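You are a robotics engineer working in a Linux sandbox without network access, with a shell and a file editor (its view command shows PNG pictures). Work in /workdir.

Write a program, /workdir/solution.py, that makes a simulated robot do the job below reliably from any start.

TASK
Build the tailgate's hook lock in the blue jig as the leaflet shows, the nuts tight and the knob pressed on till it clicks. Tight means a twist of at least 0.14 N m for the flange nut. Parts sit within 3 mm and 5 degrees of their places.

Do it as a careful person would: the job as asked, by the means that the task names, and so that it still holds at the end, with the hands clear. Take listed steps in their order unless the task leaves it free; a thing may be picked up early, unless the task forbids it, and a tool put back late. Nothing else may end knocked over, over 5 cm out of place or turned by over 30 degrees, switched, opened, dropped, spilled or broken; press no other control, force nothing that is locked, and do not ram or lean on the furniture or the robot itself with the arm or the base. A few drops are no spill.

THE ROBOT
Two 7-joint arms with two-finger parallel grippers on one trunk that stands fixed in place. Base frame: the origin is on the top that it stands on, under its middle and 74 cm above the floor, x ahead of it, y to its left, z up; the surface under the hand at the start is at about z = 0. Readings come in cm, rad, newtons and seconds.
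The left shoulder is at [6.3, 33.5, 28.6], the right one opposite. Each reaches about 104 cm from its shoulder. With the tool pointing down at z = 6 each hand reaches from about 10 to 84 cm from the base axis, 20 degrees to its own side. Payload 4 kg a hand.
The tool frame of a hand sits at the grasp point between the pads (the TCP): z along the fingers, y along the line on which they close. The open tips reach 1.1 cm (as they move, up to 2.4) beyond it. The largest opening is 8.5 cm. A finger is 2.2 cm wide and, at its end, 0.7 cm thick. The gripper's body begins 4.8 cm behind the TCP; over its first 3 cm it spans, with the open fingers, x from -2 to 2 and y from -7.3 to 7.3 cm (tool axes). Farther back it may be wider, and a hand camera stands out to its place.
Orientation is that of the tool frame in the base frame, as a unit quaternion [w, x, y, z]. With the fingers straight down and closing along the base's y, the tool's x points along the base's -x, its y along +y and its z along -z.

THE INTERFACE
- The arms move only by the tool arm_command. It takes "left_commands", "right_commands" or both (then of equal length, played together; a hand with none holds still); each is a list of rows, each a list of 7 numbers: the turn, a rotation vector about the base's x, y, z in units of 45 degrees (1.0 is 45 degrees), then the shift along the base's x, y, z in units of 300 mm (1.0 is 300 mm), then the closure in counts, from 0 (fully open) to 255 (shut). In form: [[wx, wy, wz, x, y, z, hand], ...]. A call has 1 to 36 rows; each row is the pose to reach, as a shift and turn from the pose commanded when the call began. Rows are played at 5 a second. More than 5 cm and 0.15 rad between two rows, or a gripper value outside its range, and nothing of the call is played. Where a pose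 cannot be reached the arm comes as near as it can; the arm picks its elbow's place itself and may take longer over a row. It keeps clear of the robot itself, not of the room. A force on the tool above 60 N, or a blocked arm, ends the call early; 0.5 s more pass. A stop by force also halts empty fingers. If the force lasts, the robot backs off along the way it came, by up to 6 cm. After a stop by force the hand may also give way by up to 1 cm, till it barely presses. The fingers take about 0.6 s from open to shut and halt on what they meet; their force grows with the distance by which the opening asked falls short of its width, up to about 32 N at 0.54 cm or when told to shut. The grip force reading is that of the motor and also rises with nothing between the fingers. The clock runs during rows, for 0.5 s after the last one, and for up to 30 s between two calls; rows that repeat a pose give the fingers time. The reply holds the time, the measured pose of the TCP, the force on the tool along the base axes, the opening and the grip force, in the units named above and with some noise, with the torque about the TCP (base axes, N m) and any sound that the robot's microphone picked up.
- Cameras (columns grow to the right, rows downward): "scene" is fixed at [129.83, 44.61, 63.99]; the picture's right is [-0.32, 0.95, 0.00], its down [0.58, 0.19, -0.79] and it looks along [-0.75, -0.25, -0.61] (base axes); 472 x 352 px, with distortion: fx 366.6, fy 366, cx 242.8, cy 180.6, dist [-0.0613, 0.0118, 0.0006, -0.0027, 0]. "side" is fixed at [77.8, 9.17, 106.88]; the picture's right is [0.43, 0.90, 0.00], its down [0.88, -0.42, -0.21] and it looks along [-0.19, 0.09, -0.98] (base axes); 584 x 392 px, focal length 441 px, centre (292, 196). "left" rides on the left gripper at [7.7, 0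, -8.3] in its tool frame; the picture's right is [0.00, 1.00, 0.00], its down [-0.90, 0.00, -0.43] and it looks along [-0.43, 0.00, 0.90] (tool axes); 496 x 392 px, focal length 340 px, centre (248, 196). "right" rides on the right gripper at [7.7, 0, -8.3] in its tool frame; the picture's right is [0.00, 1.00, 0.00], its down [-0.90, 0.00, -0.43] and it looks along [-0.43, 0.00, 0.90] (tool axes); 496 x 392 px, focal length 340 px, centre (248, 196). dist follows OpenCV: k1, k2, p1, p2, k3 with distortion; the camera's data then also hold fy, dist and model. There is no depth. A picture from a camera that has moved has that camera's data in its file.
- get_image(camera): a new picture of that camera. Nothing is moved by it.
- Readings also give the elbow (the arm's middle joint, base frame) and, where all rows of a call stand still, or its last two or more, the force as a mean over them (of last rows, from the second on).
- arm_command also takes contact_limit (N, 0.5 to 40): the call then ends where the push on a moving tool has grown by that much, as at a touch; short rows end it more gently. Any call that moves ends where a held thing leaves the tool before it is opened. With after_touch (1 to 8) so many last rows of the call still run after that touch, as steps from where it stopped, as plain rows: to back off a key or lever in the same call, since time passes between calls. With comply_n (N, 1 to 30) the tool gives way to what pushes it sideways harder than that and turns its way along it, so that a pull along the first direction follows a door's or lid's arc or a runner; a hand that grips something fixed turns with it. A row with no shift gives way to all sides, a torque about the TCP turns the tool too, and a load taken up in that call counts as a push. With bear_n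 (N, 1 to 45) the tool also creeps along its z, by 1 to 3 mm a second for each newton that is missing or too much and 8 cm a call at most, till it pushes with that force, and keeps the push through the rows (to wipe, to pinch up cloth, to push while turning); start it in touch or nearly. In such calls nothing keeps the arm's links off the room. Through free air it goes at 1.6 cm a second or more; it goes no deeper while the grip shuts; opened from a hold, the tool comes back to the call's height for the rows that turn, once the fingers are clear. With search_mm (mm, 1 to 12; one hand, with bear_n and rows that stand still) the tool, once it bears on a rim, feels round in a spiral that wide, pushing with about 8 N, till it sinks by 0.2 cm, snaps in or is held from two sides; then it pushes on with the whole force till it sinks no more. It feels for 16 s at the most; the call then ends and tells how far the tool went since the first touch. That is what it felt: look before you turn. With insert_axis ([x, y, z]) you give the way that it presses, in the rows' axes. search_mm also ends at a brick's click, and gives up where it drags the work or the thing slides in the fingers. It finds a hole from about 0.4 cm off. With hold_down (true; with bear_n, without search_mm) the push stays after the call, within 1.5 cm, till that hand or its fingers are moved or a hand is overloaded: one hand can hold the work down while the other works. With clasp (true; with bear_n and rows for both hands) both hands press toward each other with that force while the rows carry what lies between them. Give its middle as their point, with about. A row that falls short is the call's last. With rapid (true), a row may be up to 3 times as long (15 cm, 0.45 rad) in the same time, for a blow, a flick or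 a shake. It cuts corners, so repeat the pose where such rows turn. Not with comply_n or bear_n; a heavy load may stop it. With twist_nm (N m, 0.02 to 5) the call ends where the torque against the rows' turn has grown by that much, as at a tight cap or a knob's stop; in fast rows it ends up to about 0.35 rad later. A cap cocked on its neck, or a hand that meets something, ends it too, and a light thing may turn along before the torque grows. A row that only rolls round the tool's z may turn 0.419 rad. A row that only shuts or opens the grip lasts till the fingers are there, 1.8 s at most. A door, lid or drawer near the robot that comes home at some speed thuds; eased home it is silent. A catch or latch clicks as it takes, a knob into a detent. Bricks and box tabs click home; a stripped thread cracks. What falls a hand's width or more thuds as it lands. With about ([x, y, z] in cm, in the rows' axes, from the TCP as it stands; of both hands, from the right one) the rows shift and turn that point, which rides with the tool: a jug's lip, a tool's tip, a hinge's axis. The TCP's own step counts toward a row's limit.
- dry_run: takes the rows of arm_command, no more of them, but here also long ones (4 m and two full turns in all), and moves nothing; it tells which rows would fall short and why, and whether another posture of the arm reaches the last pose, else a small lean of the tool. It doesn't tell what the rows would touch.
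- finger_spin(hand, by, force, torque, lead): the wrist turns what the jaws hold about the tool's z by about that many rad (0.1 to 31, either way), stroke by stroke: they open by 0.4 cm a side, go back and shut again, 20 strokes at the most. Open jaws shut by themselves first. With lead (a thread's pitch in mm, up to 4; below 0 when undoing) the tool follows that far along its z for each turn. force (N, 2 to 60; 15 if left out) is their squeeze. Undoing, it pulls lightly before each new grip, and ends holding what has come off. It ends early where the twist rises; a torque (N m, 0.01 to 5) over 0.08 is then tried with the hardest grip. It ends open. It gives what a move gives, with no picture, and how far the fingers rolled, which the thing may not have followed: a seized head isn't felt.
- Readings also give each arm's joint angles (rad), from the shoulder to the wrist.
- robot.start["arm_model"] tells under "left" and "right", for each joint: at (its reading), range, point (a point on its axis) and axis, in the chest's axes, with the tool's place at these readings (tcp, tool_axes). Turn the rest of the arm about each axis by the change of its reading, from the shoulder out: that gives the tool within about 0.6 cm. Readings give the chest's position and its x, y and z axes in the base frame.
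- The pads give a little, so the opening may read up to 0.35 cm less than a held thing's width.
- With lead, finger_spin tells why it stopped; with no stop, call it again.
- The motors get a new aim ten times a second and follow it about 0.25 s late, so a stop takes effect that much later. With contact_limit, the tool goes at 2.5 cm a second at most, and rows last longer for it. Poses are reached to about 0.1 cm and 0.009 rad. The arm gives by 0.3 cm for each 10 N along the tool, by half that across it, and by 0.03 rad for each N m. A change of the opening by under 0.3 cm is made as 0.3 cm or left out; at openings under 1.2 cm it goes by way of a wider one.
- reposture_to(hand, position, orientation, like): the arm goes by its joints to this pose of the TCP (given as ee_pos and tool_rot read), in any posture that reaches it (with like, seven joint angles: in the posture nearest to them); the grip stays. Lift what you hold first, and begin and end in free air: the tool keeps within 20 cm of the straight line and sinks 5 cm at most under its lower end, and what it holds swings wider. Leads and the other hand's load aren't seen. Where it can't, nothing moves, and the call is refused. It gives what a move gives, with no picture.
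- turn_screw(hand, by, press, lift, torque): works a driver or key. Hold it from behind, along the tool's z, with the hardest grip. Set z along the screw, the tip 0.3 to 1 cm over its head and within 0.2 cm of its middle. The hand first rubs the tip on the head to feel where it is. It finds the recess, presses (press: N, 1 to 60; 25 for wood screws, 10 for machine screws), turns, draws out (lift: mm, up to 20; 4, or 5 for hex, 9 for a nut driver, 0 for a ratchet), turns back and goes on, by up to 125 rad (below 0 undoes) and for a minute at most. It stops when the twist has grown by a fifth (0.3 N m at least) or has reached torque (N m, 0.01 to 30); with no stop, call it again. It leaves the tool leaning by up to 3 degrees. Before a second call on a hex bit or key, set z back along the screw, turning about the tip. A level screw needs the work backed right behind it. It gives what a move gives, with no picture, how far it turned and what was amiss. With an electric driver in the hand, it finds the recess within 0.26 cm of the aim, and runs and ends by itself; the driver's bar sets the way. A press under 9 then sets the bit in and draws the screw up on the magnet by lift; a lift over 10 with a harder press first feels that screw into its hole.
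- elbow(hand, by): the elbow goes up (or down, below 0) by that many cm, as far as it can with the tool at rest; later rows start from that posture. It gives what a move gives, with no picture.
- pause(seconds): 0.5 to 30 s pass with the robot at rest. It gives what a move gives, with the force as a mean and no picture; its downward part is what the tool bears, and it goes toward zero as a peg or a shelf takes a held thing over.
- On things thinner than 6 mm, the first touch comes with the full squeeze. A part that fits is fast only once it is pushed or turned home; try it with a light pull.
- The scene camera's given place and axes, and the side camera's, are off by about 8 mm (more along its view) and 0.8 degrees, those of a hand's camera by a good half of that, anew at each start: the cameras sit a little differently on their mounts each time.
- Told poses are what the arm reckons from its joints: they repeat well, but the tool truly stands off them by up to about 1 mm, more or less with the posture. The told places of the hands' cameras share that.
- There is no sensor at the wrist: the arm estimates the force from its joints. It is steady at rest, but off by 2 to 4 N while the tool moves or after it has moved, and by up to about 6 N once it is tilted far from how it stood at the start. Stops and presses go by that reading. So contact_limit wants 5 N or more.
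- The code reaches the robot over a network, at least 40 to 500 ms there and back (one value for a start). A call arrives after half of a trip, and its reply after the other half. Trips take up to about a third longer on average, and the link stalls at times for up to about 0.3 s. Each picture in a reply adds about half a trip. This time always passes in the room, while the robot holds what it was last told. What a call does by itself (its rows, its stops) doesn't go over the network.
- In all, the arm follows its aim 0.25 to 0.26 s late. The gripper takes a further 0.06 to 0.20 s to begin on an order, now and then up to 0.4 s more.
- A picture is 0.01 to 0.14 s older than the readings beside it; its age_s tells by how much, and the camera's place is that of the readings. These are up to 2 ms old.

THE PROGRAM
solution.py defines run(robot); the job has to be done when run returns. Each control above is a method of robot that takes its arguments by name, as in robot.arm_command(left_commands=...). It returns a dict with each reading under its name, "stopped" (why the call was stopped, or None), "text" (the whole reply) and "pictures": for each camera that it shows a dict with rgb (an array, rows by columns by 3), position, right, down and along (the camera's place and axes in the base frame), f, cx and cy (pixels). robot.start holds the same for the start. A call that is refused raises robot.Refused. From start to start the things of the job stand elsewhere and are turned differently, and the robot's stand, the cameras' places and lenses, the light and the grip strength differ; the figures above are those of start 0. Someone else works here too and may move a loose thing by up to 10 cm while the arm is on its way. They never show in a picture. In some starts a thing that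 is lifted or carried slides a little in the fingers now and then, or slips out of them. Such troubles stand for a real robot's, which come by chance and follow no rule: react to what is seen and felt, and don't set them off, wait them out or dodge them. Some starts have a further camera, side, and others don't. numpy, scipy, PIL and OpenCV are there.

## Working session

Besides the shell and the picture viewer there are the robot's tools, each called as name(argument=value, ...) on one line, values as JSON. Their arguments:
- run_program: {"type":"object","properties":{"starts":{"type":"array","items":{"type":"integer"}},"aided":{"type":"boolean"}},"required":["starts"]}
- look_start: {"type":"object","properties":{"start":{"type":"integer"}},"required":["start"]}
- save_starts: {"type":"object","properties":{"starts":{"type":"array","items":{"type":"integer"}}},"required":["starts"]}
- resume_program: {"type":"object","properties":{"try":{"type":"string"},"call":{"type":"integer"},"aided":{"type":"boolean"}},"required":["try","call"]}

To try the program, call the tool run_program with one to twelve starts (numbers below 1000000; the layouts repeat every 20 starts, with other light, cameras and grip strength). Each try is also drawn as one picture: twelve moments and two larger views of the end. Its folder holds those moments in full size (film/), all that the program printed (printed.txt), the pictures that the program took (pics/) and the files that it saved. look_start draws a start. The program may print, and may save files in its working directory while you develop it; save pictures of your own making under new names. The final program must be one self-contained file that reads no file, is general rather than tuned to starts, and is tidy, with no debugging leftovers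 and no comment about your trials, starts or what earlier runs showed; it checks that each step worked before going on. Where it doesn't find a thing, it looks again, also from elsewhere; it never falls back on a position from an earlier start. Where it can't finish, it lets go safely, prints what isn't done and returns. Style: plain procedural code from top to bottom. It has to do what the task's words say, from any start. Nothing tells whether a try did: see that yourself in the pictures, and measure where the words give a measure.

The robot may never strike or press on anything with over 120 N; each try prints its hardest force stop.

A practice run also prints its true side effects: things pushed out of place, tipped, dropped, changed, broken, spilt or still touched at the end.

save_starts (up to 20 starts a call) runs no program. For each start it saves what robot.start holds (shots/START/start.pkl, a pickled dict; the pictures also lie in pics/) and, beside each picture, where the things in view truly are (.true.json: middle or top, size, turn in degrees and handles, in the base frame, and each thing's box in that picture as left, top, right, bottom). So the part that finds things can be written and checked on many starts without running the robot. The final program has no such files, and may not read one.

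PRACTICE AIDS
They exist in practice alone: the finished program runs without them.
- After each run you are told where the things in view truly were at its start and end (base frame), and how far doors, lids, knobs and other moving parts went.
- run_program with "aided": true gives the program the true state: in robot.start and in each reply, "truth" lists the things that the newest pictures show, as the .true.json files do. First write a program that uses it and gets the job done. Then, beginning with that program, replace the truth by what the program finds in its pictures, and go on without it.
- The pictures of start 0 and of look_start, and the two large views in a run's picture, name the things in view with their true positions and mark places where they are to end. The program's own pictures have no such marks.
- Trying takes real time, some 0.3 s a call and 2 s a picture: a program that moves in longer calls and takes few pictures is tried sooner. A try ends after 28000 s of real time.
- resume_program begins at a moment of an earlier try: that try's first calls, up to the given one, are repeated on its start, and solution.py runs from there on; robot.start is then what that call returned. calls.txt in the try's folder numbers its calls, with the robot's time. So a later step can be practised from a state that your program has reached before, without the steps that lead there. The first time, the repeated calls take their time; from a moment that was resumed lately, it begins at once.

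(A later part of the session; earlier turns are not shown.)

```bash
cd /workdir; awk '/CHECKPOINT.*step 8/,/CHECKPOINT.*step 11/' runs/030_start64/log.txt | cut -c1-260 | head -170; cat lv.py
```

```text
CHECKPOINT 344 step 8 link bar
345 t=659.1 arm_co 2r d=[0. 0. 0.] w=[0. 0. 0.] g=170  -> [63.06, 14.39, 6.32] F [1.0, 1.4, -2.2] T [-0.21, -0.07, -0.11] op 2.72 0.0  | 
346 t=660.2 arm_co 1r d=[ 0.031 -0.008  2.963] w=[-0. -0.  0.] g=170  -> [63.1, 14.39, 9.38] F [-0.3, -0.3, -2.3] T [0.05, -0.3, -0.11] op 2.72 0.0  | 
347 t=668.6 repost   -> [67.73, 3.8, 9.31] F [-0.8, 0.1, -2.2] T [-0.04, -0.13, -0.02] op 2.72 0.0  | 
348 image left
349 t=670.9 arm_co 3r d=[-0.975 -7.377  0.064] w=[ 0.002  0.    -0.005] g=170  -> [66.83, -3.54, 9.48] F [0.1, 0.4, -1.6] T [-0.09, -0.05, -0.09] op 2.72 0.0  | 
350 image left
   # review link bar 0.845 [68.636  0.357  0.045] True
   # plan link bar 0.695 True [68.636  0.357  2.628] 0.0
351 t=673.4 arm_co 3r d=[ 1.859  3.923 -5.278] w=[ 0.001  0.001 -0.   ] g=170  -> [68.66, 0.25, 4.19] F [-0.1, 0.3, -2.6] T [-0.05, -0.21, 0.06] op 2.72 0.1  | 
352 image left
353 t=675.1 arm_co 4r d=[-0.007  0.032 -1.519] w=[-0.001  0.     0.001] g=170 {'contact_limit': 9} -> [68.65, 0.34, 2.59] F [-0.4, 0.0, 0.4] T [-0.01, -0.4, 0.1] op 2.72 0.1  | 
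354 t=676.4 arm_co 2r d=[0. 0. 0.] w=[0. 0. 0.] g=254  -> [68.66, 0.33, 2.63] F [-0.6, -0.3, 0.5] T [0.04, -0.43, 0.08] op 1.96 28.5  | 
355 image left
   # grip link bar 0.955 [-0.163  0.002 -0.066 -0.001 -0.003 -0.006] 1.96
356 t=679.1 arm_co 9r d=[ 0.014 -0.016  4.01 ] w=[ 0.001  0.001 -0.002] g=254 {'contact_limit': 9.5} -> [68.63, 0.32, 6.64] F [0.0, 0.0, -3.3] T [-0.02, -0.16, -0.09] op 1.96 29.3  | 
357 image left
   # grip link bar 0.942 [ 0.002  0.001 -0.009 -0.    -0.001 -0.001] 1.96
358 t=680.4 arm_co 2r d=[-0.021 -0.007  3.007] w=[ 0.002 -0.001 -0.   ] g=254  -> [68.66, 0.29, 9.75] F [0.5, -0.5, -2.6] T [-0.06, -0.22, -0.05] op 1.96 29.0  | 
359 t=689.1 repost   -> [54.63, 19.11, 10.02] F [-0.3, 0.0, -1.6] T [0.07, -0.33, -0.03] op 1.96 28.7  | 
360 image left
   # grip link bar 0.967 [ 0.002 -0.007 -0.002  0.005 -0.001  0.001] 1.96
   # lock [-0.005 -0.023  0.009  0.    -0.    -0.001]
   # lock [ 0.004 -0.008  0.     0.    -0.    -0.001]
361 t=690.6 arm_co 2r d=[ 0.031 -0.045 -3.986] w=[ 0.006 -0.002  0.003] g=254  -> [54.73, 19.03, 6.06] F [0.3, 0.1, -1.3] T [0.0, -0.12, -0.03] op 1.96 28.9  | 
362 image left
   # grip link bar 0.903 [-0.004 -0.002  0.002 -0.001  0.002 -0.   ] 1.96
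   # lock [0.008 0.014 0.045 0.    0.    0.001]
   # lock [ 0.003 -0.005  0.     0.     0.    -0.   ]
363 t=692.0 arm_co 1r d=[-0.01   0.021  0.035] w=[-0.002  0.003 -0.001] g=254  -> [54.71, 19.03, 6.1] F [1.1, 0.0, -2.3] T [0.0, -0.05, -0.04] op 1.96 28.6  | 
364 t=693.8 arm_co 6r d=[-0.011  0.014 -0.857] w=[-0.001  0.001 -0.001] g=254 {'contact_limit': 6} -> [54.73, 19.03, 5.32] F [0.1, 0.6, 2.1] T [-0.11, -0.16, 0.02] op 1.96 29.2  | 
365 image left
   # grip link bar 0.968 [ 0.003  0.001 -0.     0.     0.     0.   ] 1.96
   # seat [ 0.049 -0.053  0.042 -0.003  0.002  0.005] [0.1 0.6 2.1]
366 t=695.4 arm_co 2r d=[0. 0. 0.] w=[0. 0. 0.] g=170  -> [54.74, 19.06, 5.2] F [0.1, 0.2, 0.0] T [-0.02, -0.26, 0.03] op 2.92 0.0  | 
367 t=696.4 arm_co 2r d=[ 0.035 -0.001  1.845] w=[-0.001  0.001  0.002] g=170  -> [54.71, 19.05, 7.08] F [0.1, 0.3, -3.1] T [-0.02, -0.21, -0.19] op 2.92 0.0  | 
368 image left
   # lock [-0.003 -0.005  0.018  0.     0.    -0.   ]
   # lock [ 0.002 -0.003  0.     0.     0.    -0.001]
   # settle link bar 0.959 [-0.074 -0.045  0.     0.     0.     0.005]
CHECKPOINT 368 step 9 link pin
369 t=698.2 arm_co 2r d=[0. 0. 0.] w=[0. 0. 0.] g=183  -> [54.7, 19.05, 7.06] F [0.1, 0.0, -2.8] T [0.02, -0.22, -0.19] op 2.4 0.0  | 
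370 t=701.8 repost   -> [31.78, 32.34, 13.46] F [1.3, -0.1, -2.1] T [-0.07, -0.09, -0.02] op 2.4 0.1  | 
371 image left
372 t=704.0 arm_co 5r d=[ 1.452 -3.159 -0.407] w=[ 0.004 -0.001 -0.526] g=183  -> [33.25, 29.14, 13.07] F [0.6, 1.0, -2.1] T [-0.09, -0.1, 0.03] op 2.4 0.1  | 
373 image left
   # review pin block 0.824 [26.796 32.977  0.132] False
   # review link pin 0.843 [32.419 32.993  2.631] True
   # review link pin 0.889 [26.955 32.972  2.624] False
   # review safety pin 1.012 [36.37  18.466  0.443] False
   # plan link pin 0.616 True [32.419 32.993  6.927] 0.0
374 t=706.4 arm_co 5r d=[-0.819  3.825 -4.511] w=[-0.001 -0.001  0.572] g=183  -> [32.4, 32.98, 8.51] F [1.0, -0.8, -2.7] T [0.13, -0.09, 0.07] op 2.4 0.1  | 
375 image left
376 t=708.3 arm_co 5r d=[ 0.006  0.004 -1.609] w=[0.    0.    0.001] g=183 {'contact_limit': 9} -> [32.43, 32.97, 6.91] F [0.2, 1.0, -0.4] T [-0.19, -0.24, 0.08] op 2.4 0.1  | 
377 t=709.5 arm_co 2r d=[0. 0. 0.] w=[0. 0. 0.] g=254  -> [32.43, 32.99, 6.93] F [0.1, 0.8, 0.1] T [-0.16, -0.25, 0.09] op 1.6 28.9  | 
378 image left
   # grip link pin 0.901 [-0.166 -0.009 -0.    -0.    -0.     0.   ] 1.6
379 t=712.2 arm_co 9r d=[0.005 0.003 4.006] w=[ 0.001  0.    -0.003] g=254 {'contact_limit': 9.5} -> [32.44, 33.0, 10.94] F [0.7, -0.4, -2.6] T [0.09, -0.14, -0.05] op 1.6 29.0  | 
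380 image left
   # grip link pin 0.87 [-0.001  0.015  0.011  0.     0.    -0.   ] 1.6
381 t=720.1 repost   -> [58.18, 19.2, 12.56] F [-1.3, 1.1, -2.3] T [-0.22, -0.33, -0.18] op 1.6 28.7  | 
382 image left
   # grip link pin 0.865 [-0.005  0.019 -0.024  0.     0.001 -0.   ] 1.6
   # lock [ 0.088  0.147 -0.072  0.     0.    -0.001]
   # lock [ 0.009  0.009  0.     0.    -0.     0.   ]
383 t=721.7 arm_co 2r d=[ 0.114  0.191 -4.083] w=[ 0.002 -0.     0.   ] g=254  -> [58.3, 19.37, 8.49] F [0.2, -0.1, -1.7] T [0.04, -0.17, 0.05] op 1.6 29.2  | 
384 image left
   # grip link pin 0.91 [-0.003  0.002  0.003  0.     0.001  0.   ] 1.6
   # lock [-0.007  0.005  0.003  0.     0.     0.   ]
   # lock [ 0.007  0.006  0.     0.    -0.     0.   ]
385 t=723.4 arm_co 1r d=[-0.002  0.019 -0.003] w=[0.001 0.001 0.   ] g=254  -> [58.26, 19.38, 8.48] F [0.3, -0.5, -1.1] T [0.08, -0.14, 0.06] op 1.6 28.8  | 
386 t=726.2 arm_co 24r d=[ 0.01   0.007 -2.551] w=[ 0.001 -0.    -0.   ] g=254 {'contact_limit': 6} -> [58.38, 19.48, 7.73] F [0.4, -0.7, -0.1] T [-0.02, -0.19, 0.06] op 1.6 28.8 stopped in row 11: TOUCH | 
   # stuck 1.753
387 t=730.8 arm_co 2r d=[0. 0. 0.] w=[0. 0. 0.] g=254 {'bear_n': 9, 'search_mm': 2, 'insert_axis': [0, 0, -1]} -> [58.31, 19.34, 6.85] F [0.5, 1.1, 0.8] T [-0.31, -0.05, -0.03] op 1.6 28.5 stopped in row 2: it sank and bears again, or is held from two sides | 
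388 t=732.7 arm_co 9r d=[ 0.011  0.026 -0.923] w=[-0.006  0.002 -0.002] g=254 {'contact_limit': 6} -> [58.36, 19.34, 6.83] F [1.0, 1.2, -0.2] T [-0.26, -0.01, -0.01] op 1.6 29.0 stopped in row 6: TOUCH | 
   # stuck 0.852
389 t=739.0 arm_co 2r d=[0. 0. 0.] w=[0. 0. 0.] g=254 {'bear_n': 9, 'search_mm': 2, 'insert_axis': [0, 0, -1]} -> [58.51, 19.32, 5.94] F [-1.2, -0.4, 0.4] T [0.1, -0.41, 0.01] op 1.56 28.6 stopped in row 2: it sank and bears again, or is held from two sides | 
390 image left
   # grip link pin 0.843 [ 0.    -0.     0.046 -0.    -0.     0.   ] 1.56
   # seat [ 0.226 -0.093  0.009 -0.002 -0.002  0.002] [-1.2 -0.4  0.4]
391 t=740.8 arm_co 2r d=[0. 0. 0.] w=[0. 0. 0.] g=183  -> [58.51, 19.35, 5.88] F [-0.2, -0.1, -0.6] T [0.04, -0.29, 0.03] op 2.48 0.1  | 
392 t=741.8 arm_co 2r d=[0.    0.021 2.098] w=[0. 0. 0.] g=183  -> [58.54, 19.32, 8.04] F [-0.2, -0.1, -2.1] T [-0.04, -0.28, 0.01] op 2.48 0.1  | 
393 image left
   # lock [-0.003  0.004 -0.025  0.     0.    -0.   ]
   # lock [-0.007  0.004  0.     0.    -0.     0.001]
   # settle link pin 0.841 [ 0.183 -0.073 -0.     0.     0.    -0.   ]
CHECKPOINT 393 step 10 link pin
394 t=747.6 repost   -> [27.4, 32.96, 13.64] F [0.7, 0.4, -2.0] T [0.0, -0.14, 0.07] op 2.48 0.2  | 
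395 image left
396 t=750.5 arm_co 7r d=[-0.158  0.323  0.001] w=[-0.002  0.005  0.784] g=183  -> [27.25, 33.25, 13.7] F [1.6, 0.8, -1.2] T [-0.08, 0.12, -0.11] op 2.48 0.0  | 
397 image left
   # review pin block 0.846 [26.736 32.979  0.245] False
   # review collar 0.951 [14.999 34.771  0.161] False
   # review knob 0.97 [28.502 20.552  0.199] False
   # review link pin 0.861 [26.948 32.988  2.751] True
   # plan link pin 1.635 True [27.088 32.987  7.173] -8.0
398 t=753.1 arm_co 6r d=[-0.156 -0.286 -4.867] w=[ 0.001 -0.001 -0.68 ] g=183  -> [27.09, 32.98, 8.77] F [0.0, 0.0, -1.1] T [0.01, -0.04, 0.12] op 2.48 0.0  | 
399 image left
400 t=755.0 arm_co 5r d=[-0.     0.002 -1.612] w=[-0.    -0.003 -0.   ] g=183 {'contact_limit': 9} -> [27.03, 32.96, 7.11] F [0.6, 0.6, -2.3] T [-0.07, -0.05, 0.05] op 2.48 0.0  | 
401 t=756.4 arm_co 2r d=[0. 0. 0.] w=[0. 0. 0.] g=254  -> [27.05, 32.95, 7.26] F [1.1, 0.6, -2.4] T [-0.05, 0.1, 0.02] op 1.6 28.7  | 
402 image left
   # grip link pin 0.824 [-0.279  0.011 -0.001 -0.     0.    -0.   ] 1.6
403 t=759.1 arm_co 9r d=[-0.015 -0.02   4.074] w=[-0.002 -0.001  0.002] g=254 {'contact_limit': 9.5} -> [27.04, 32.97, 11.26] F [1.0, 0.6, -3.6] T [0.0, -0.03, -0.04] op 1.6 29.0  | 
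404 image left
   # grip link pin 0.763 [ 0.004 -0.017 -0.019 -0.    -0.     0.   ] 1.6
405 t=765.6 repost   -> [51.62, 19.3, 12.57] F [-0.7, 1.8, -2.8] T [-0.23, -0.26, -0.14] op 1.6 29.0  | 
406 image left
   # grip link pin 0.785 [ 0.005 -0.011  0.001 -0.    -0.     0.   ] 1.6
   # lock [ 0.121 -0.042  0.088  0.     0.     0.002]
   # lock [ 0.006 -0.006  0.     0.    -0.    -0.   ]
407 t=767.3 arm_co 2r d=[ 0.089 -0.038 -3.94 ] w=[ 0.001 -0.002 -0.   ] g=254  -> [51.72, 19.23, 8.59] F [-0.5, 0.6, -0.7] T [-0.12, -0.2, 0.2] op 1.6 28.8  | 
408 image left
   # grip link pin 0.785 [ 0.003  0.015  0.023  0.    -0.    -0.   ] 1.6
   # lock [0.006 0.002 0.004 0.    0.    0.001]
   # lock [ 0.001 -0.006  0.    -0.     0.    -0.001]
409 t=769.2 arm_co 1r d=[ 0.014 -0.004 -0.006] w=[-0.001 -0.    -0.   ] g=254  -> [51.71, 19.23, 8.64] F [-0.2, 1.0, -1.0] T [-0.17, -0.16, 0.2] op 1.6 28.8  | 
410 t=771.2 arm_co 24r d=[ 0.005  0.005 -2.558] w=[-0. -0. -0.] g=254 {'contact_limit': 6} -> [51.72, 19.29, 8.05] F [0.0, 0.2, 1.1] T [-0.02, -0.11, 0.15] op 1.6 28.8 stopped in row 7: TOUCH | 
   # stuck 1.938
411 t=777.1 arm_co 2r d=[0. 0. 0.] w=[0. 0. 0.] g=254 {'bear_n': 9, 'search_mm': 2, 'insert_axis': [0, 0, -1]} -> [51.32, 19.46, 7.04] F [-1.1, 1.7, 0.5] T [-0.17, -0.29, 0.12] op 1.6 28.8 stopped in row 2: it sank and bears again, or is held from two sides | 
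412 t=778.8 arm_co 10r d=[ 0.003  0.013 -0.978] w=[-0.003  0.001  0.006] g=254 {'contact_limit': 6} -> [51.34, 19.45, 7.04] F [0.3, 1.2, 0.0] T [-0.11, -0.19, 0.15] op 1.6 29.0 stopped in row 5: TOUCH | 
   # stuck 0.928
413 t=794.5 arm_co 2r d=[0. 0. 0.] w=[0. 0. 0.] g=254 {'bear_n': 9, 'search_mm': 2, 'insert_axis': [0, 0, -1]} -> [51.57, 19.85, 6.17] F [-0.2, 1.2, -0.4] T [0.1, -0.13, 0.05] op 1.56 28.9 stopped in row 2: it sank and bears again, or is held from two sides | 
414 image left
   # grip link pin 0.822 [-0.     0.005  0.249 -0.    -0.    -0.   ] 1.56
   # seat [-0.188  0.664  0.307  0.015  0.008  0.019] [-0.2  1.2 -0.4]
415 t=797.2 arm_co 9r d=[ 0.14 -0.62  2.47] w=[-0.013 -0.007 -0.019] g=254 {'contact_limit': 9.5} -> [51.72, 19.16, 8.65] F [0.8, 1.0, -3.8] T [-0.04, -0.02, -0.01] op 1.56 29.0  | 
416 t=798.3 arm_co 2r d=[0.016 0.035 3.72 ] w=[-0.002  0.001 -0.001] g=254  -> [51.7, 19.18, 12.37] F [-0.5, 0.7, -2.9] T [-0.02, -0.26, -0.08] op 1.56 28.7  | 
417 image left
   # grip link pin 0.588 [ 0.003  0.007  0.072 -0.    -0.    -0.   ] 1.56
   # lock [ 0.012 -0.032 -0.002  0.     0.     0.   ]
   # lock [ 0.003 -0.008 -0.    -0.    -0.     0.   ]
418 t=800.2 arm_co 2r d=[ 0.025 -0.029 -4.076] w=[-0.001  0.001  0.   ] g=254  -> [51.69, 19.28, 8.17] F [0.2, 0.2, -0.7] T [-0.08, -0.2, 0.14] op 1.56 28.6  | 
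419 image left
   # grip link pin 0.585 [ 0.753  0.021 -0.073  0.    -0.277 -0.   ] 1.56
   # lock [ 0.006  0.03  -0.002 -0.     0.    -0.001]
   # lock [ 0.004 -0.002  0.    -0.    -0.    -0.001]
420 t=805.0 arm_co 19r d=[-0.039  0.059 -5.455] w=[-0.002 -0.004  0.001] g=254 {'contact_limit': 6} -> [51.79, 19.21, 6.8] F [0.1, 0.8, 0.1] T [0.03, -0.12, 0.04] op 1.56 28.5 stopped in row 8: TOUCH | 
421 t=806.3 arm_co 2r d=[0. 0. 0.] w=[0. 0. 0.] g=183  -> [51.79, 19.22, 6.79] F [0.4, 0.5, -1.2] T [0.03, -0.17, 0.04] op 2.48 0.0  | 
422 t=807.5 arm_co 2r d=[0.    0.007 2.433] w=[0. 0. 0.] g=183  -> [51.71, 19.22, 9.21] F [-0.3, -0.2, -2.4] T [0.11, -0.33, -0.03] op 2.48 0.2  | 
423 t=819.8 repost   -> [53.47, 16.6, 13.31] F [0.5, 1.1, -1.4] T [-0.15, -0.17, -0.08] op 2.48 0.0  | 
424 image left
425 t=821.3 arm_co 3r d=[-6.691  1.962 -1.011] w=[ 0.003 -0.001 -0.001] g=183  -> [46.68, 18.63, 12.29] F [1.3, 0.6, -0.7] T [-0.05, 0.02, 0.06] op 2.48 0.1  | 
426 image left
   # review link pin 0.389 [52.034 19.31   3.421] True
427 t=824.0 arm_co 2r d=[0. 0. 0.] w=[0. 0. 0.] g=1  -> [46.81, 18.6, 12.28] F [0.6, 0.4, -0.9] T [-0.06, -0.07, 0.01] op 8.52 0.0  | 
428 t=826.7 arm_co 5r d=[ 0.762 -3.602  5.622] w=[ 0.256  0.015 -0.49 ] g=1  -> [47.52, 14.94, 17.93] F [-0.3, 1.8, -0.8] T [-0.26, -0.23, -0.01] op 8.52 0.1  | 
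429 image left
430 t=830.6 arm_co 10r d=[3.545 6.587 0.789] w=[-0.459  0.123  1.029] g=1  -> [51.09, 21.61, 18.74] F [0.1, -0.5, -2.1] T [0.07, -0.27, 0.13] op 8.52 0.0  | 
431 image left
432 t=836.0 repost   -> [53.92, 20.42, 18.76] F [0.0, 0.6, -2.1] T [-0.06, -0.17, 0.01] op 8.52 0.1  | 
433 image left
434 t=845.7 arm_co 3r d=[-3.956 -1.797 -6.809] w=[-0.001 -0.002 -0.   ] g=1  -> [49.97, 18.64, 11.85] F [0.9, -0.5, -1.5] T [0.0, -0.08, 0.11] op 8.52 0.2  | 
435 image left
436 t=848.1 arm_co 7r d=[1.39  1.215 0.146] w=[-0.198  0.152  0.781] g=1  -> [51.38, 19.89, 12.06] F [-0.6, -1.1, -3.0] T [0.01, -0.32, -0.07] op 8.52 0.0  | 
437 image left
438 t=850.4 arm_co 7r d=[-0.409 -0.12   0.002] w=[-0.     0.001  0.785] g=1  -> [50.92, 19.69, 12.08] F [0.5, -0.5, -2.2] T [0.09, -0.11, 0.04] op 8.52 0.1  | 
439 image left
   # closer link pin 0.627 [51.283 19.306  3.776] [(np.float64(0.51), array([52.376, 20.123,  4.086]), array([-0.818, -0.575, -0.   ]))]
440 t=857.3 arm_co 3r d=[ 1.399 -6.551  0.746] w=[ 0.001  0.001 -0.263] g=1  -> [52.32, 13.15, 12.79] F [0.1, 1.2, -2.3] T [-0.2, -0.17, -0.06] op 8.52 0.1  | 
441 image left
442 t=859.8 arm_co 7r d=[-0.589 -1.746 -0.108] w=[ 0.247 -0.032 -0.782] g=1  -> [51.75, 11.42, 12.67] F [-0.2, 1.9, -1.8] T [-0.27, -0.31, -0.01] op 8.52 0.0  | 
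443 image left
444 t=861.7 arm_co 5r d=[ 1.198 -2.674 -0.333] w=[-0.001  0.    -0.522] g=1  -> [52.97, 8.76, 12.33] F [-0.2, 1.8, -2.4] T [-0.24, -0.09, 0.04] op 8.52 0.0  | 
445 image left
   # closer link pin 0.596 [52.549 12.67   4.525] [(np.float64(0.53), array([51.684, 15.389,  3.704]), array([-0.,  0.,  1.])), (np.float64(0.51), array([52.376, 20.123,  4.086]), array([-0.818, -0.575, -0.   ]))]
446 t=869.3 arm_co 2r d=[3.12  3.133 0.192] w=[-0.001 -0.    -0.   ] g=1  -> [56.01, 11.88, 12.53] F [-0.3, 0.5, -2.0] T [-0.15, -0.37, 0.06] op 8.52 0.1  | 
447 image left
448 t=871.7 arm_co 7r d=[1.411 1.221 0.12 ] w=[-0.199  0.152  0.781] g=1  -> [57.5, 13.15, 12.68] F [-0.4, -1.2, -1.9] T [0.14, -0.27, 0.0] op 8.52 0.1  | 
449 image left
450 t=874.0 arm_co 7r d=[-0.412 -0.12  -0.007] w=[0.    0.001 0.785] g=1  -> [57.0, 13.0, 12.66] F [0.1, -0.6, -1.6] T [0.08, -0.18, 0.01] op 8.52 0.1  | 
exec(open('/workdir/sv.py').read())
NB = {}
def new_biases(run, n):
    for k in nums(run):
        if k <= n and (run, k) not in NB:
            pic, _, _, st = pickle.load(open(f'/workdir/runs/{run}/views/{k}.pkl', 'rb')); r, h = st['reply'], st['hand']
            T = frame(r[h + '_ee_pos'], Rotation.from_quat(np.roll(r[h + '_tool_rot'], -1)).as_matrix())
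            t = frame(pic['position'], Rotation.from_matrix(np.c_[pic['right'], pic['down'], pic['along']]).as_matrix()) @ inv(MOUNT); NB[run, k] = (t[:3, :3], change(t, T))
    return [NB[run, k] for k in nums(run) if k <= n]
def view_at(run, n):
    pic, png, op, st = pickle.load(open(f'/workdir/runs/{run}/views/{n}.pkl', 'rb')); vars(S).clear(); vars(S).update(st); S.shapes = SHAPES; S.biases = st.get('biases', st.get('slips')); S.swivels = st.get('swivels', False); S.doubt = st.get('doubt', 0)
    if not isinstance(S.biases[0], tuple): S.biases = new_biases(run, n)
    v = make_view({**pic, 'rgb': cv2.imdecode(png, 1)}); v.told, v.opening, v.wood = v.camera @ inv(MOUNT), op, S.wood; v.truth = pic.get('truth'); return placed(v)
def cp(run, n):
    vars(S).clear(); vars(S).update(pickle.load(open(f'/workdir/runs/{run}/cp/{n}.pkl', 'rb'))); S.shapes = SHAPES
def show(run, n, s=2, gain=1.3, crop=None, lines=True):
    v = view_at(run, n); ms = [(t.kind, t.pose if t is not S.held else v.tool @ S.grip) for t in S.things if t.kind != 'leaflet']
    bl = [x for k, p in ms for x in solids(S.shapes[k], p)]
    return draw(v, ms if lines else [], s, crop, gain, bl)
def nums(run): return sorted(int(f.split('/')[-1][:-4]) for f in glob.glob(f'/workdir/runs/{run}/views/*.pkl'))
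if __name__ == '__main__' and len(__import__('sys').argv) > 2:
    import sys
    run = sys.argv[1]; ns = [int(x) for x in sys.argv[2:]]
    ns = nums(run)[ns[0]:] if ns[0] < 0 else ns
    mont([show(run, n, 2 if len(ns) < 5 else 1) for n in ns], '/workdir/v/a.png', 2 if len(ns) < 5 else 4, 1, [str(n) for n in ns])
```

```bash
cd /workdir; cat src/e_look.py; cat src/d_arm.py
```

```text
# ---------------------------------------------------------------- Colours

# Bounds on log(red / green), log(blue / green) and log(green), each less that of the table's wood.
COLOURS = {
    "steel": ((-0.32, 0.1, -1.1), (-0.04, 0.47, 9)),
    "grey": ((-0.32, 0.1, -9), (0.06, 0.5, 0.05)),
    "white": ((-0.38, 0.1, 0.1), (-0.04, 0.52, 9)),
    "gold": ((-0.2, -9, -1.6), (0.45, -0.26, 9)),
    "brown": ((0.08, -0.5, -2), (0.45, -0.06, 9)),
    "blue": ((-1.2, 0.46, -1.2), (-0.28, 1.2, 9)),
    "red": ((0.5, -0.5, -9), (9, 0.6, 9)),
    "green": ((-9, -0.6, -9), (-0.45, 0.42, 9)),
}


def tints(image):
    red, green, blue = np.moveaxis(np.log(np.maximum(image, 0) + 4), -1, 0)
    return np.stack([red - green, blue - green, green], -1)


def table_grid(step):
    return np.stack(np.meshgrid(np.arange(15, 95, step), np.arange(-38, 38, step), 0.0), -1).reshape(-1, 3)


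def wood_tint(views):
    found = []
    for view in views:
        pixels = project(view, table_grid(1.0))
        column, row = pixels[in_picture(view, pixels)].T.astype(int)
        found.append(tints(view.image[row, column]))
    found = np.vstack(found)
    return np.median(found[(found[:, 1] < -0.15) & (found[:, 2] > 3.3)], 0)


def coloured(view, colour):
    low, high = COLOURS[colour]
    tint = tints(view.image) - view.wood
    return ((tint > low) & (tint < high)).all(-1)


def find_by_colour(colour, corners, views, poses):
    """The pose at which a four-cornered face has the colour along its border and nothing beside it has."""
    middle = corners.mean(0)
    border = np.linspace(corners, np.roll(corners, 1, 0), 13)[1:-1].reshape(-1, 3)
    inward = unit(middle - (corners + np.roll(corners, 1, 0)) / 2)
    step = np.tile(inward, (11, 1)) * 0.6
    points, sign = apply(poses, np.vstack([border + step, border - step])), np.repeat([1, -1], len(border))
    score = np.zeros(len(poses))
    for view in views:
        mask = cv2.GaussianBlur(coloured(view, colour).astype(np.float32), (0, 0), 1)
        pixels = project(view, points)
        seen = in_picture(view, pixels)
        pixels = np.where(seen[..., None], pixels + 0.5, 0).astype(int)
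        score += (seen * (mask[pixels[..., 1], pixels[..., 0]] - 0.5)) @ sign
    return poses[np.argmax(score)], score.max() / len(border)


def poses_round(pose, reach, turn, count=9):
    span = np.linspace(-1, 1, count)
    return pose_grid(pose[0, 3] + reach * span, pose[1, 3] + reach * span, yaw_of(pose) + turn * span)


# ---------------------------------------------------------------- Taking pictures

def make_view(picture):
    """A picture without its lens's distortion, with the camera's pose as told."""
    centre, focal = np.array([picture["cx"], picture["cy"]]) - 0.5, picture["f"]
    rgb = picture["rgb"]
    if "dist" in picture:
        lens, ideal = (np.array([[focal, 0, centre[0]], [0, fy, centre[1]], [0, 0, 1]])
                       for fy in (picture.get("fy", focal), focal))
        rgb = cv2.undistort(rgb, lens, np.array(picture["dist"], float), None, ideal)
    axes = Rotation.from_matrix(np.c_[picture["right"], picture["down"], picture["along"]]).as_matrix()
    return SimpleNamespace(image=cv2.GaussianBlur(rgb.astype(np.float32), (0, 0), 0.6), focal=focal, centre=centre,
                           camera=frame(picture["position"], axes), blockers=[])


def snap():
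    """A picture from the hand camera."""
    view = make_view(S.robot.get_image(camera=S.hand)["pictures"][S.hand])
    view.told, view.opening, view.wood = view.camera @ inv(MOUNT), opening(), S.wood
    S.biases.append((view.told[:3, :3], change(view.told, tool())))
    return placed(view)


def placed(view):
    """Gives a view the tool's and the camera's pose.

    The camera's told pose tells the tool's more steadily than the readings do, but is off from them by a shift in the
    base's axes, another in the tool's, and a turn. All pictures so far tell how much these are.
    """
    turns, steps = (np.array(column) for column in zip(*S.biases))
    slopes = np.concatenate([0 * turns + np.eye(3), turns], 2).reshape(-1, 6)
    shifts = solve(slopes / 0.06, steps[:, :3].ravel() / 0.06, 1, 6, np.full(6, 0.3), 0)
    view.tool = nudged(view.told, np.r_[shifts[:3] + view.told[:3, :3] @ shifts[3:], np.median(steps[:, 3:], 0)])
    view.camera = view.tool @ S.mount
    view.blockers = solids(finger_solids(view.opening), view.tool)
    return view


def altered(view, **changes):
    return SimpleNamespace(**{**vars(view), **changes})


def cheapest(costs, extra_cost, batch=60):
    """The index with the least cost, and that cost; extra_cost is dear and is asked for as few as can be."""
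    order, best, least = np.argsort(costs), None, np.inf
    for first in range(0, len(order), batch):
        group = order[first:first + batch]
        group = group[costs[group] < least]
        if not len(group):
            break
        total = costs[group] + extra_cost(group)
        if total.min() < least:
            best, least = group[np.argmin(total)], total.min()
    return best, least


def strain(margin):
    """The cost of a posture near the joints' limits."""
    return np.where(margin > 0.06, 8 * np.maximum(0, 0.4 - margin) ** 2, np.inf)


def look_at(point, distance, like=None, unlike=(), subject=None, slant=0.25):
    """Takes a picture of a point, from a posture near the pose like and from other sides than the views unlike."""
    yaw, lean, aside, stretch = (values.ravel() for values in np.meshgrid(
        np.arange(24) * np.pi / 12, np.radians([-40, -27, -14, 0, 13, 26, 40, 55]), (-0.2, 0, 0.2), (1, 1.3, 1.7)))
    turn = attitude(yaw, lean)
    if like is not None:
        turn[lean == 0] = about(2, wrap(yaw[lean == 0]) / 3) @ like[:3, :3]
    ray = np.einsum("nij,nj->ni", turn @ S.mount[:3, :3], unit(np.c_[aside, 0 * aside - 0.08, 0 * aside + 1]))
    eyes = point - ray * distance * stretch[:, None]
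    poses = frame(eyes - turn @ S.mount[:3, 3], turn)
    joints, margin = joints_for(poses)
    way = joint_distance(joints, reading("joint angles"))
    way = 0.55 * way if like is None else 0.15 * way + joint_distance(joints, joints_for(like)[0])
    steep = np.arccos(np.clip(-ray[:, 2], -1, 1))
    costs = strain(margin) + way + 2 * np.maximum(0, steep - slant) ** 2 + 1.5 * (stretch - 1) + abs(aside)
    for view in unlike:
        costs += 12 * np.maximum(0, 0.36 - norm(ray - unit(point - view.camera[:3, 3]), axis=1))
    blockers = obstacles(subject)

    def in_the_way(group):
        covered = [hidden(point[None] + 0.3 * UP, eye, blockers)[0] for eye in eyes[group]]
        return np.where(free_room(poses[group]) > 1.2, 3.0 * np.array(covered), np.inf)

    best, _ = cheapest(costs, in_the_way, 20)
    return [snap()] if best is not None and travel(poses[best]) else []


# ---------------------------------------------------------------- Setting up

def new_thing(kind, pose, match=1.0):
    thing = SimpleNamespace(kind=kind, pose=pose, match=match, built=False, failed=[], tries=0)
    S.things.append(thing)
    return thing


def find_roughly(thing, colour, corners, views, poses=None):
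    """Places a thing by the colour of a four-cornered face, at or near its known pose; tells whether it was seen."""
    if poses is not None:
        thing.pose = find_by_colour(colour, corners, views, poses)[0]
    for reach, turn in ((5, 0.15), (1.2, 0.04), (0.3, 0.01)):
        thing.pose, score = find_by_colour(colour, corners, views, poses_round(thing.pose, reach, turn, 13))
    return score > 0.25


def find_jig(views, poses=None):
    return find_roughly(S.jig, "blue", box(-15, 15, -6.8, 6.8, 0, 1)[[1, 5, 7, 3]], views, poses)


def find_leaflet(views, poses=None):
    return find_roughly(S.leaflet, "white", LEAFLET, views, poses)


def plain_views(pictures):
    """Views with their cameras' poses as told, each with the wood's tint as it shows there."""
    views = [make_view(picture) for picture in pictures.values()]
    for view in views:
        view.wood = wood_tint([view])
    return views


def rest_other_arm():
    """Lifts the idle arm over the leaflet and draws it back to its own side; tells whether it got there."""
    S.hand = "right" if S.side > 0 else "left"
    S.aim = start = tool()
    for place in ((*start[:2, 3], 38), (46, -27 * S.side, 43)):
        glide(frame(place, start[:3, :3]))
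    rested = tool()[1, 3] * S.side < -24
    S.hand = "left" if S.side > 0 else "right"
    S.aim = tool()
    return rested


def pad_shape(width):
    tip, y = tip_at(width) + 0.02, width / 2 + 0.04
    pad = slab([(x, z, 0.5) for x in (-0.6, 0.6) for z in (tip - 0.5, tip - 3.25)], y, y + 0.67)[:, [0, 2, 1]]
    pads = shape([pad, pad * (1, -1, 1)], spacing=0.15)
    pads.edges = pads.edges[pads.edges[:, 0, 2] > tip - 2.6]
    return pads


def calibrate(views):
    """Finds how the hand camera sits on its mount, and tells whether the jig then matches the views.

    The jig's blue plate gives that roughly. Then its edges are used, and above all those of the finger pads, since
    the arm's told poses are a little off. Only the pads tell the table's height from the camera's.
    """
    pads, plate = pad_shape(views[0].opening), shape([box(-15, 15, -6.8, 6.8, 0.98, 1)], spacing=0.5)
    masks = [cv2.GaussianBlur(np.repeat(200 * coloured(view, "blue")[..., None], 3, 2).astype(np.float32), (0, 0), 1)
             for view in views]
    for reach in (30, 20, 12, 7, 4, 3, 3, 2, 1.5, 1.5):
        rough, found = reach > 3, []
        for view, blue in zip(views, masks):
            outer = altered(placed(view), image=blue if rough else view.image)
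            points, directions = outline(plate if rough else S.shapes["jig"], S.jig.pose, outer)
            offset, slope, weight = seek_edges(outer, points, directions, reach)
            lever, axes = np.cross(points - view.camera[:3, 3], slope), view.tool[:3, :3]
            found.append(np.c_[slope, np.cross(points - S.jig.pose[:3, 3], slope), -slope @ axes, -lever @ axes,
                               offset, weight])
            if not rough:
                inner, rows = altered(view, camera=S.mount, blockers=[]), contour(pads, S.mount[:3, 3])
                rows = rows[np.einsum("nd,nkd->nk", S.mount[:3, 3] - rows[:, 0], rows[:, 2:]).min(1) < 0]
                points, directions = visible(pads, np.eye(4), inner, rows, ())
                offset, slope, weight = seek_edges(inner, points, directions, 2 * reach)
                lever = np.cross(points - S.mount[:3, 3], slope)
                found.append(np.c_[0 * slope, 0 * slope, -slope, -lever, offset, 2 * weight])
        found = np.vstack(found)
        slack = (5, 5, 0.1 if reach < 3 else 1e-5, 1e-5, 1e-5, 0.1, 0.5, 0.5, 0.5, 0.01, 0.01, 0.01)
        drift = np.r_[0, 0, S.jig.pose[2, 3], 0, 0, 0, change(MOUNT, S.mount)]
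        step = solve(found[:, :12], found[:, 12], found[:, 13], reach, slack, drift)
        S.jig.pose, S.mount = nudged(S.jig.pose, step[:6]), nudged(S.mount, step[6:])
        if reach == 4:
            turned = [S.jig.pose, S.jig.pose @ flat(0, 0, 0, np.pi)]
            S.jig.pose = max(turned, key=lambda pose: support(S.shapes["jig"], pose, views))
    S.table = S.jig.pose[2, 3]
    return support(S.shapes["jig"], S.jig.pose, [placed(view) for view in views]) > 0.5


def view_jig():
    """Pictures of the jig from all round, near and far."""
    views, middle = [], S.jig.pose[:3, 3]
    outward = np.arctan2(*(middle - shoulder())[1::-1])
    for along, yaw, lean, distance in ((-9, -135, 5, 21), (9, -90, 0, 28), (9, -45, 25, 19), (0, 0, 25, 36),
                                       (-8, 0, -10, 24), (-9, 45, 20, 19), (0, 90, 30, 30), (9, 135, 5, 21)):
        turn = attitude(outward + np.radians(yaw), np.radians(lean))
        eye = middle + (along, 0, 1) - turn @ MOUNT[:3, 2] * distance
        pose = frame(eye - turn @ MOUNT[:3, 3], turn)
        if joints_for(pose)[1] > 0.06 and free_room(pose[None])[0] > 1.5 and travel(pose):
            views.append(snap())
    return views


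def table_side():
    """The middle of the table's working side, and its reach in x and y."""
    return (51, 12 * S.side), (57, 32)


def view_table(shift=0.0):
    """Pictures that cover the table on the jig's side."""
    spots = [(96, 30), (88, 18), (96, 6), (82, -2), (70, 10), (76, 30), (54, 30),
             (48, 6), (30, 28), (26, 4), (14, -4), (4, 14), (10, 22), (16, 34)]
    return [view for x, y in spots for view in look_at(np.array([x + shift, (y - shift) * S.side, S.table]), 33)]


# ---------------------------------------------------------------- The arm and the hand

UPPER_ARM, FOREARM, WRIST = 42.08, 31.43, 30.95
LOWEST = np.array([-1.7, -2.2, -3.05, 0.04, -1.55, -2.0, -2.92])  # the joints' ranges, as far as they are used
HIGHEST = np.array([1.7, 2.2, 3.05, 2.53, 1.55, 2.0, 2.92])
HALF_TURN = np.diag([-1.0, -1.0, 1.0])
MOUNT = frame((7.7, 0, -8.35), about(2, np.pi / 2) @ about(0, np.radians(-25.5)))  # the hand camera
OPEN = 8.5


def shoulder():
    return np.array([6.0, 33.0 * S.side, 28.57])


def joints_for(poses):
    """Joint angles with the elbow straight up, and how far they stay inside their limits."""
    arm = poses[..., :3, 3] - WRIST * poses[..., :3, 2] - shoulder()
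    span, swing = norm(arm, axis=-1), np.arctan2(arm[..., 1], arm[..., 0])
    bend = np.arccos(np.clip((span ** 2 - UPPER_ARM ** 2 - FOREARM ** 2) / (2 * UPPER_ARM * FOREARM), -1, 1))
    pitch = np.arccos(arm[..., 2] / span) - np.arctan2(FOREARM * np.sin(bend), UPPER_ARM + FOREARM * np.cos(bend))
    rest = about(1, -pitch - bend) @ about(2, -swing) @ poses[..., :3, :3] @ HALF_TURN
    roll = np.arctan(rest[..., 1, 2] / (rest[..., 0, 2] + 1e-12))
    rest = about(2, -roll) @ rest
    nod, spin = np.arctan2(rest[..., 0, 2], rest[..., 2, 2]), np.arctan2(rest[..., 1, 0], rest[..., 1, 1])
    joints = np.stack([-S.side * swing, pitch, 0 * pitch, bend, S.side * roll, nod, S.side * spin], -1)
    margin = np.minimum(joints - LOWEST, HIGHEST - joints) * (1, 1, 1, 3, 1, 1, 1)
    return joints, np.minimum(margin.min(-1), (UPPER_ARM + FOREARM - 0.6 - span) / 6)


def pose_at(joints):
    turn = about(2, -S.side * joints[..., 0]) @ about(1, joints[..., 1])
    place = shoulder() + UPPER_ARM * turn[..., 2]
    turn = turn @ about(2, S.side * joints[..., 2]) @ about(1, joints[..., 3])
    place = place + FOREARM * turn[..., 2]
    turn = turn @ about(2, S.side * joints[..., 4]) @ about(1, joints[..., 5]) @ about(2, S.side * joints[..., 6])
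    return frame(place + WRIST * turn[..., 2], turn @ HALF_TURN)


def joint_distance(joints, others):
    return norm((joints - others) * (1.5, 1.5, 1, 1.5, 1, 1, 0.7), axis=-1)


def shoulder_load(poses, weight):
    """The moment in N m that the shoulder bears with a weight in N in the hand; it lifts about 33.5."""
    joints = joints_for(poses)[0]
    outward = unit((poses[..., :3, 3] - WRIST * poses[..., :3, 2] - shoulder()) * (1, 1, 0))
    upper, fore = np.sin(joints[..., 1]), np.sin(joints[..., 1] + joints[..., 3])
    hand = (poses[..., :3, 2] * outward).sum(-1)
    return 20.1 * upper + 9.5 * fore + 3.04 * hand + weight * (UPPER_ARM * upper + FOREARM * fore + WRIST * hand) / 100


def attitude(yaw, lean):
    """The tool pointing down with its camera towards yaw; a lean lifts the camera's side."""
    return about(2, yaw) @ about(1, -np.asarray(lean)) @ np.diag([1.0, -1.0, -1.0])


def tip_at(opening):
    """How far the finger tips reach beyond the TCP."""
    return np.sqrt(5.75 ** 2 - (opening / 2 - 0.57) ** 2) - 3.3


def finger_solids(opening):
    """The fingers as they block the hand camera's view, in the tool frame."""
    tip, y = tip_at(opening), opening / 2
    links = [box(-1.5, 1.5, y, y + 1.7, tip - 5, tip - 3.6), box(-1.7, 1.7, y, y + 3.2, tip - 5.6, tip - 4.3),
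             box(-2, 2, 0.6, 7.3, -9.5, -7.6)]
    finger = [box(-1.2, 1.2, y - 0.06, y + 0.8, tip - 3.8, tip + 0.1),
              box(-1.05, 1.05, y + 0.1, y + 1.5, tip - 4, tip - 0.5), np.vstack(links)]
    pieces = [piece * (1, side, 1) for piece in finger for side in (1, -1)]
    return SimpleNamespace(pieces=pieces, planes=[planes_of(piece) for piece in pieces])


def hand_balls(opening):
    """The hand as rows of (x, y, z, radius) in the tool frame."""
    tip, y = tip_at(opening), opening / 2
    balls = [(x, y + out, tip - back, 0) for x in np.linspace(-1.1, 1.1, 5) for out in (0, 0.7)
             for back in (0, 0.7, 1.5, 2.5, 3.5)]
    balls += [(x, y + 1.35, tip - back, 0) for x in (-0.9, 0, 0.9) for back in (0.65, 1.5, 2.5, 3.5)]
    knuckle = np.array([y + 2.3, tip - 5.2])
    links = [*np.linspace((y + 0.9, tip - 4.5), knuckle, 3), *np.linspace(knuckle, (y / 3 + 5.2, -8.4), 4)[1:]]
    balls += [(x, *link, 0.95) for x in (-0.8, 0.8) for link in links]
    balls += [(x, across, -6.2, 1.4) for x in (-0.8, 0.8) for across in (0.7, 2.1)]
    half = np.array(balls + [(5.5, 3.2, -16.3, 2.8)])
    body = [(0, 0, -z, 4.6) for z in (11, 14, 18, 22, 26)] + [(0, 0, -WRIST, 5.5)]
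    fittings = [(8.3, 0, -10.4, 2.4), (5, 0, -11.5, 1.5), (-4.5, 0, -10.7, 2.9), (5.5, 0, -16.3, 2.8)]
    return np.vstack([half, half * (1, -1, 1, 1), body, fittings])


def own_solids():
    """The robot's mast and pedestals, and the room that the resting arm takes."""
    pieces = [lathe([(5.5, 0), (5.5, 8)]), box(-10, 8.6, -3.6, 3.6, 7.5, 13), lathe([(3, 0), (3, 90)], count=12),
              lathe([(5, 0), (5, 36)], 6, 33 * S.side, 16), box(-20, 70, -60, -21, 0, 90) * (1, S.side, 1)]
    return solids(SimpleNamespace(pieces=pieces, planes=[planes_of(piece) for piece in pieces]), np.eye(4))


def obstacles(*but):
    """Solids of all that stands about, but for the given things."""
    return S.own + [solid for thing in S.things if not any(thing is other for other in (S.held, *but))
                    for solid in solids(S.shapes[thing.kind], thing.pose)]


def clearance(poses, balls, around, most=2.0):
    """For each pose, the least gap between the balls and the solids around; the table is left out."""
    points = apply(poses, balls[:, :3])
    gaps, radii = np.full(points.shape[:2], float(most)), np.broadcast_to(balls[:, 3], points.shape[:2])
    low, high = points.min(0) - balls[:, 3:], points.max(0) + balls[:, 3:]
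    for planes, middle, radius in around:
        which = np.flatnonzero(norm(np.clip(middle, low, high) - middle, axis=1) < radius + most)
        if len(which):
            pose, ball = np.nonzero(norm(points[:, which] - middle, axis=2) < radius + most + balls[which, 3])
            near = (pose, which[ball])
            gaps[near] = np.minimum(gaps[near], -depth_in(planes, points[near]) - radii[near])
    return gaps.min(1)


def lowest(poses, balls):
    return (poses[:, 2, :3] @ balls[:, :3].T + poses[:, 2, 3:] - balls[:, 3]).min(1)


def moving_balls():
    """The hand as it is now, with what it holds; that takes more room while its seat in the fingers is in doubt."""
    balls = hand_balls(opening())
    if S.held is None:
        return balls
    points = apply(S.grip, S.shapes[S.held.kind].points)
    return np.vstack([balls, np.c_[points, np.full(len(points), S.doubt)]])


def free_room(poses):
    """The gap from the hand and its load to anything, the table included."""
    balls = moving_balls()
    return np.minimum(clearance(poses, balls, obstacles()), lowest(poses, balls) - S.table)


# ---------------------------------------------------------------- Moving

def reading(name):
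    return np.array(S.reply[f"{S.hand}_{name}"], float)


def tool():
    return frame(reading("ee_pos"), Rotation.from_quat(np.roll(reading("tool_rot"), -1)).as_matrix())


def opening():
    return float(np.clip(reading("opening"), 0, OPEN))


def counts(width):
    return int(np.clip(round((8.55 - width) / 0.0337), 0, 255))


def still_spans(width):
    """Whether the shut fingers stand far enough apart to hold a part of that width."""
    return opening() > max(0.35 * width, width - 0.5)


def take(reply):
    """Keeps the reply to a move; tells whether the move ran to its end."""
    S.reply = reply
    S.aim = tool()
    S.clicked |= "snap" in reply["text"] or "click" in reply["text"]
    if S.held is not None and (not still_spans(S.width) or "left the tool" in (reply["stopped"] or "")):
        raise Slipped
    return not reply["stopped"]


def play(steps, **options):
    """Plays rows, each a shift and a turn from the present aim; tells whether the tool got to their end."""
    rows = [[*map(float, step[3:] / (np.pi / 4)), *map(float, step[:3] / 30), S.closure] for step in steps]
    aim = nudged(S.aim, steps[-1])
    try:
        ran = take(S.robot.arm_command(**{f"{S.hand}_commands": rows}, **options))
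    except S.robot.Refused:
        return False
    if not ran or "bear_n" in options:
        return ran
    error = change(aim, tool())
    if norm(error[:3]) < 0.3 and norm(error[3:]) < 0.03:
        S.aim = nudged(aim, 0.3 * error)  # the joints move in steps, so the tool scatters round its aim
    return norm(error[:3]) < 1 and norm(error[3:]) < 0.1


def glide(goal, stride=3.0, **options):
    """Moves the tool in a straight line, by at most stride a row; tells whether it got there."""
    while True:
        step = change(S.aim, goal)
        rows = int(max(norm(step[:3]) / stride, norm(step[3:]) / 0.12)) + 1
        if not play([step * k / rows for k in range(1, min(rows, 36) + 1)], **options):
            return False
        if rows <= 36:
            return True


def set_fingers(width):
    if counts(width) != S.closure:
        S.closure = counts(width)
        play(np.zeros((2, 6)))


def swing(joints):
    """Goes by the joints to a posture, in halves where the whole way is refused."""
    now, goal = reading("joint angles"), pose_at(joints)
    try:
        return take(S.robot.reposture_to(
            hand=S.hand, position=goal[:3, 3].tolist(), like=np.clip(joints, LOWEST, HIGHEST).tolist(),
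            orientation=np.roll(Rotation.from_matrix(goal[:3, :3]).as_quat(), 1).tolist()))
    except S.robot.Refused:
        return abs(joints - now).max() > 0.3 and swing((now + joints) / 2) and swing(joints)


def postures_along(stops):
    return np.vstack([np.linspace(*leg, 24 // (len(stops) - 1) + 1) for leg in zip(stops, stops[1:])])


def stops_between(first, last, tilt):
    """Postures that lead from one to another and tip a load by less than tilt; None if there are none."""
    if S.held is None or tilt > 3:
        return np.array([first, last])
    poses = pose_at(np.linspace(first, last, 5)[1:-1])
    turns = rot(np.cross(poses[:, :3, :3] @ S.grip[:3, 2], UP)) @ poses[:, :3, :3]
    levelled, margin = joints_for(frame(poses[:, :3, 3] + WRIST * (turns[..., 2] - poses[:, :3, 2]), turns))
    for stops in [np.array([first, last])] + [np.array([first, *levelled, last])] * int(margin.min() > 0):
        tilts = np.arccos(np.clip((pose_at(postures_along(stops)) @ S.grip)[:, 2, 2], -1, 1))
        if tilts.max() < tilts[0] + tilt:
            return stops
    return None


def route(start, now, goal, tilt):
    """The lowest clear way to a pose: up, across by the joints, and down. Gives the pose that it rises to and the
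    postures that it goes across by, or None."""
    needed = min(1.2, *(free_room(np.array([start, goal])) - 0.1))
    for height in min(start[2, 3], goal[2, 3]) + np.array([0, 3, 6, 10, 15, 21, 28]):
        ends = np.array([raised(pose, max(0, height - pose[2, 3])) for pose in (start, goal)])
        upright = np.array([np.linspace(pose, end, 8) for pose, end in zip((start, goal), ends)])
        (rising, sinking), margin = joints_for(upright)
        if margin[1].min() < 0 or margin[0].min() < min(0, margin[0, 0]) - 0.05:
            continue
        stops = stops_between(now + rising[-1] - rising[0], sinking[-1], tilt)
        if stops is None or max(abs(np.diff(joints, axis=0)).max() for joints in (rising, sinking)) > 0.5:
            continue
        across = free_room(pose_at(postures_along(stops)))
        if (across[3:-3].min() > 1 and across.min() > needed - 0.3
                and free_room(np.vstack(upright)).min() > min(needed, 0.2) - 0.2):
            return ends[0], stops[1:]
    return None


def follow(top, stops, goal):
    """Goes along a route; tells whether the tool got to its end."""
    if top[2, 3] > tool()[2, 3] + 0.2 and not glide(top):
        return False
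    return all(swing(stop) for stop in stops) and (pose_at(stops[-1])[2, 3] < goal[2, 3] + 0.1 or glide(goal))


def detours(start, now, goal):
    """Free poses that lie between two others by the joints, with the tool as tilted as it is, and its resting pose."""
    spots = pose_grid(np.arange(25, 90, 10), np.arange(-5, 36, 10) * S.side, np.arange(12) * np.pi / 6)
    poses = np.vstack([raised(spots, height) for height in (13, 21, 30)]) @ frame(turn=start[:3, :3])
    joints, margin = joints_for(poses)
    costs = joint_distance(joints, now) ** 2 + joint_distance(joints, joints_for(goal)[0]) ** 2
    poses = poses[np.argsort(costs + 1e3 * (margin < 0.1))[:min(100, np.sum(margin >= 0.1))]]
    return [S.home, *poses[free_room(poses) > 1.5][:40:2]]


def travel(goal):
    """Takes the tool to a pose without touching anything; tells whether it got there."""
    start, now = tool(), reading("joint angles")
    step = change(start, goal)
    shift, turn = norm(step[:3]), norm(step[3:])
    alike = abs(joints_for(goal)[0] - now).max() < 1.4 and abs(now[2]) < 0.3
    if (shift < 8 and turn < 0.45) or (shift < 14 and turn < 1.3 and alike):
        line = np.array([nudged(start, share * step) for share in np.linspace(0, 1, 12)])
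        room = free_room(line)
        if room.min() > min(1.0, room[0] - 0.1, room[-1] - 0.1) and joints_for(line)[1].min() > 0:
            return glide(goal)
    for tilt in (0.2, 0.4, np.pi) if S.held is not None and S.swivels else (np.pi,):
        way = route(start, now, goal, tilt)
        if way is not None:
            return follow(*way, goal)
        for via in detours(start, now, goal):
            first = route(start, now, via, tilt)
            second = first and route(via, joints_for(via)[0], goal, tilt)
            if second:
                return follow(*first, via) and follow(*second, goal)
    return False
```

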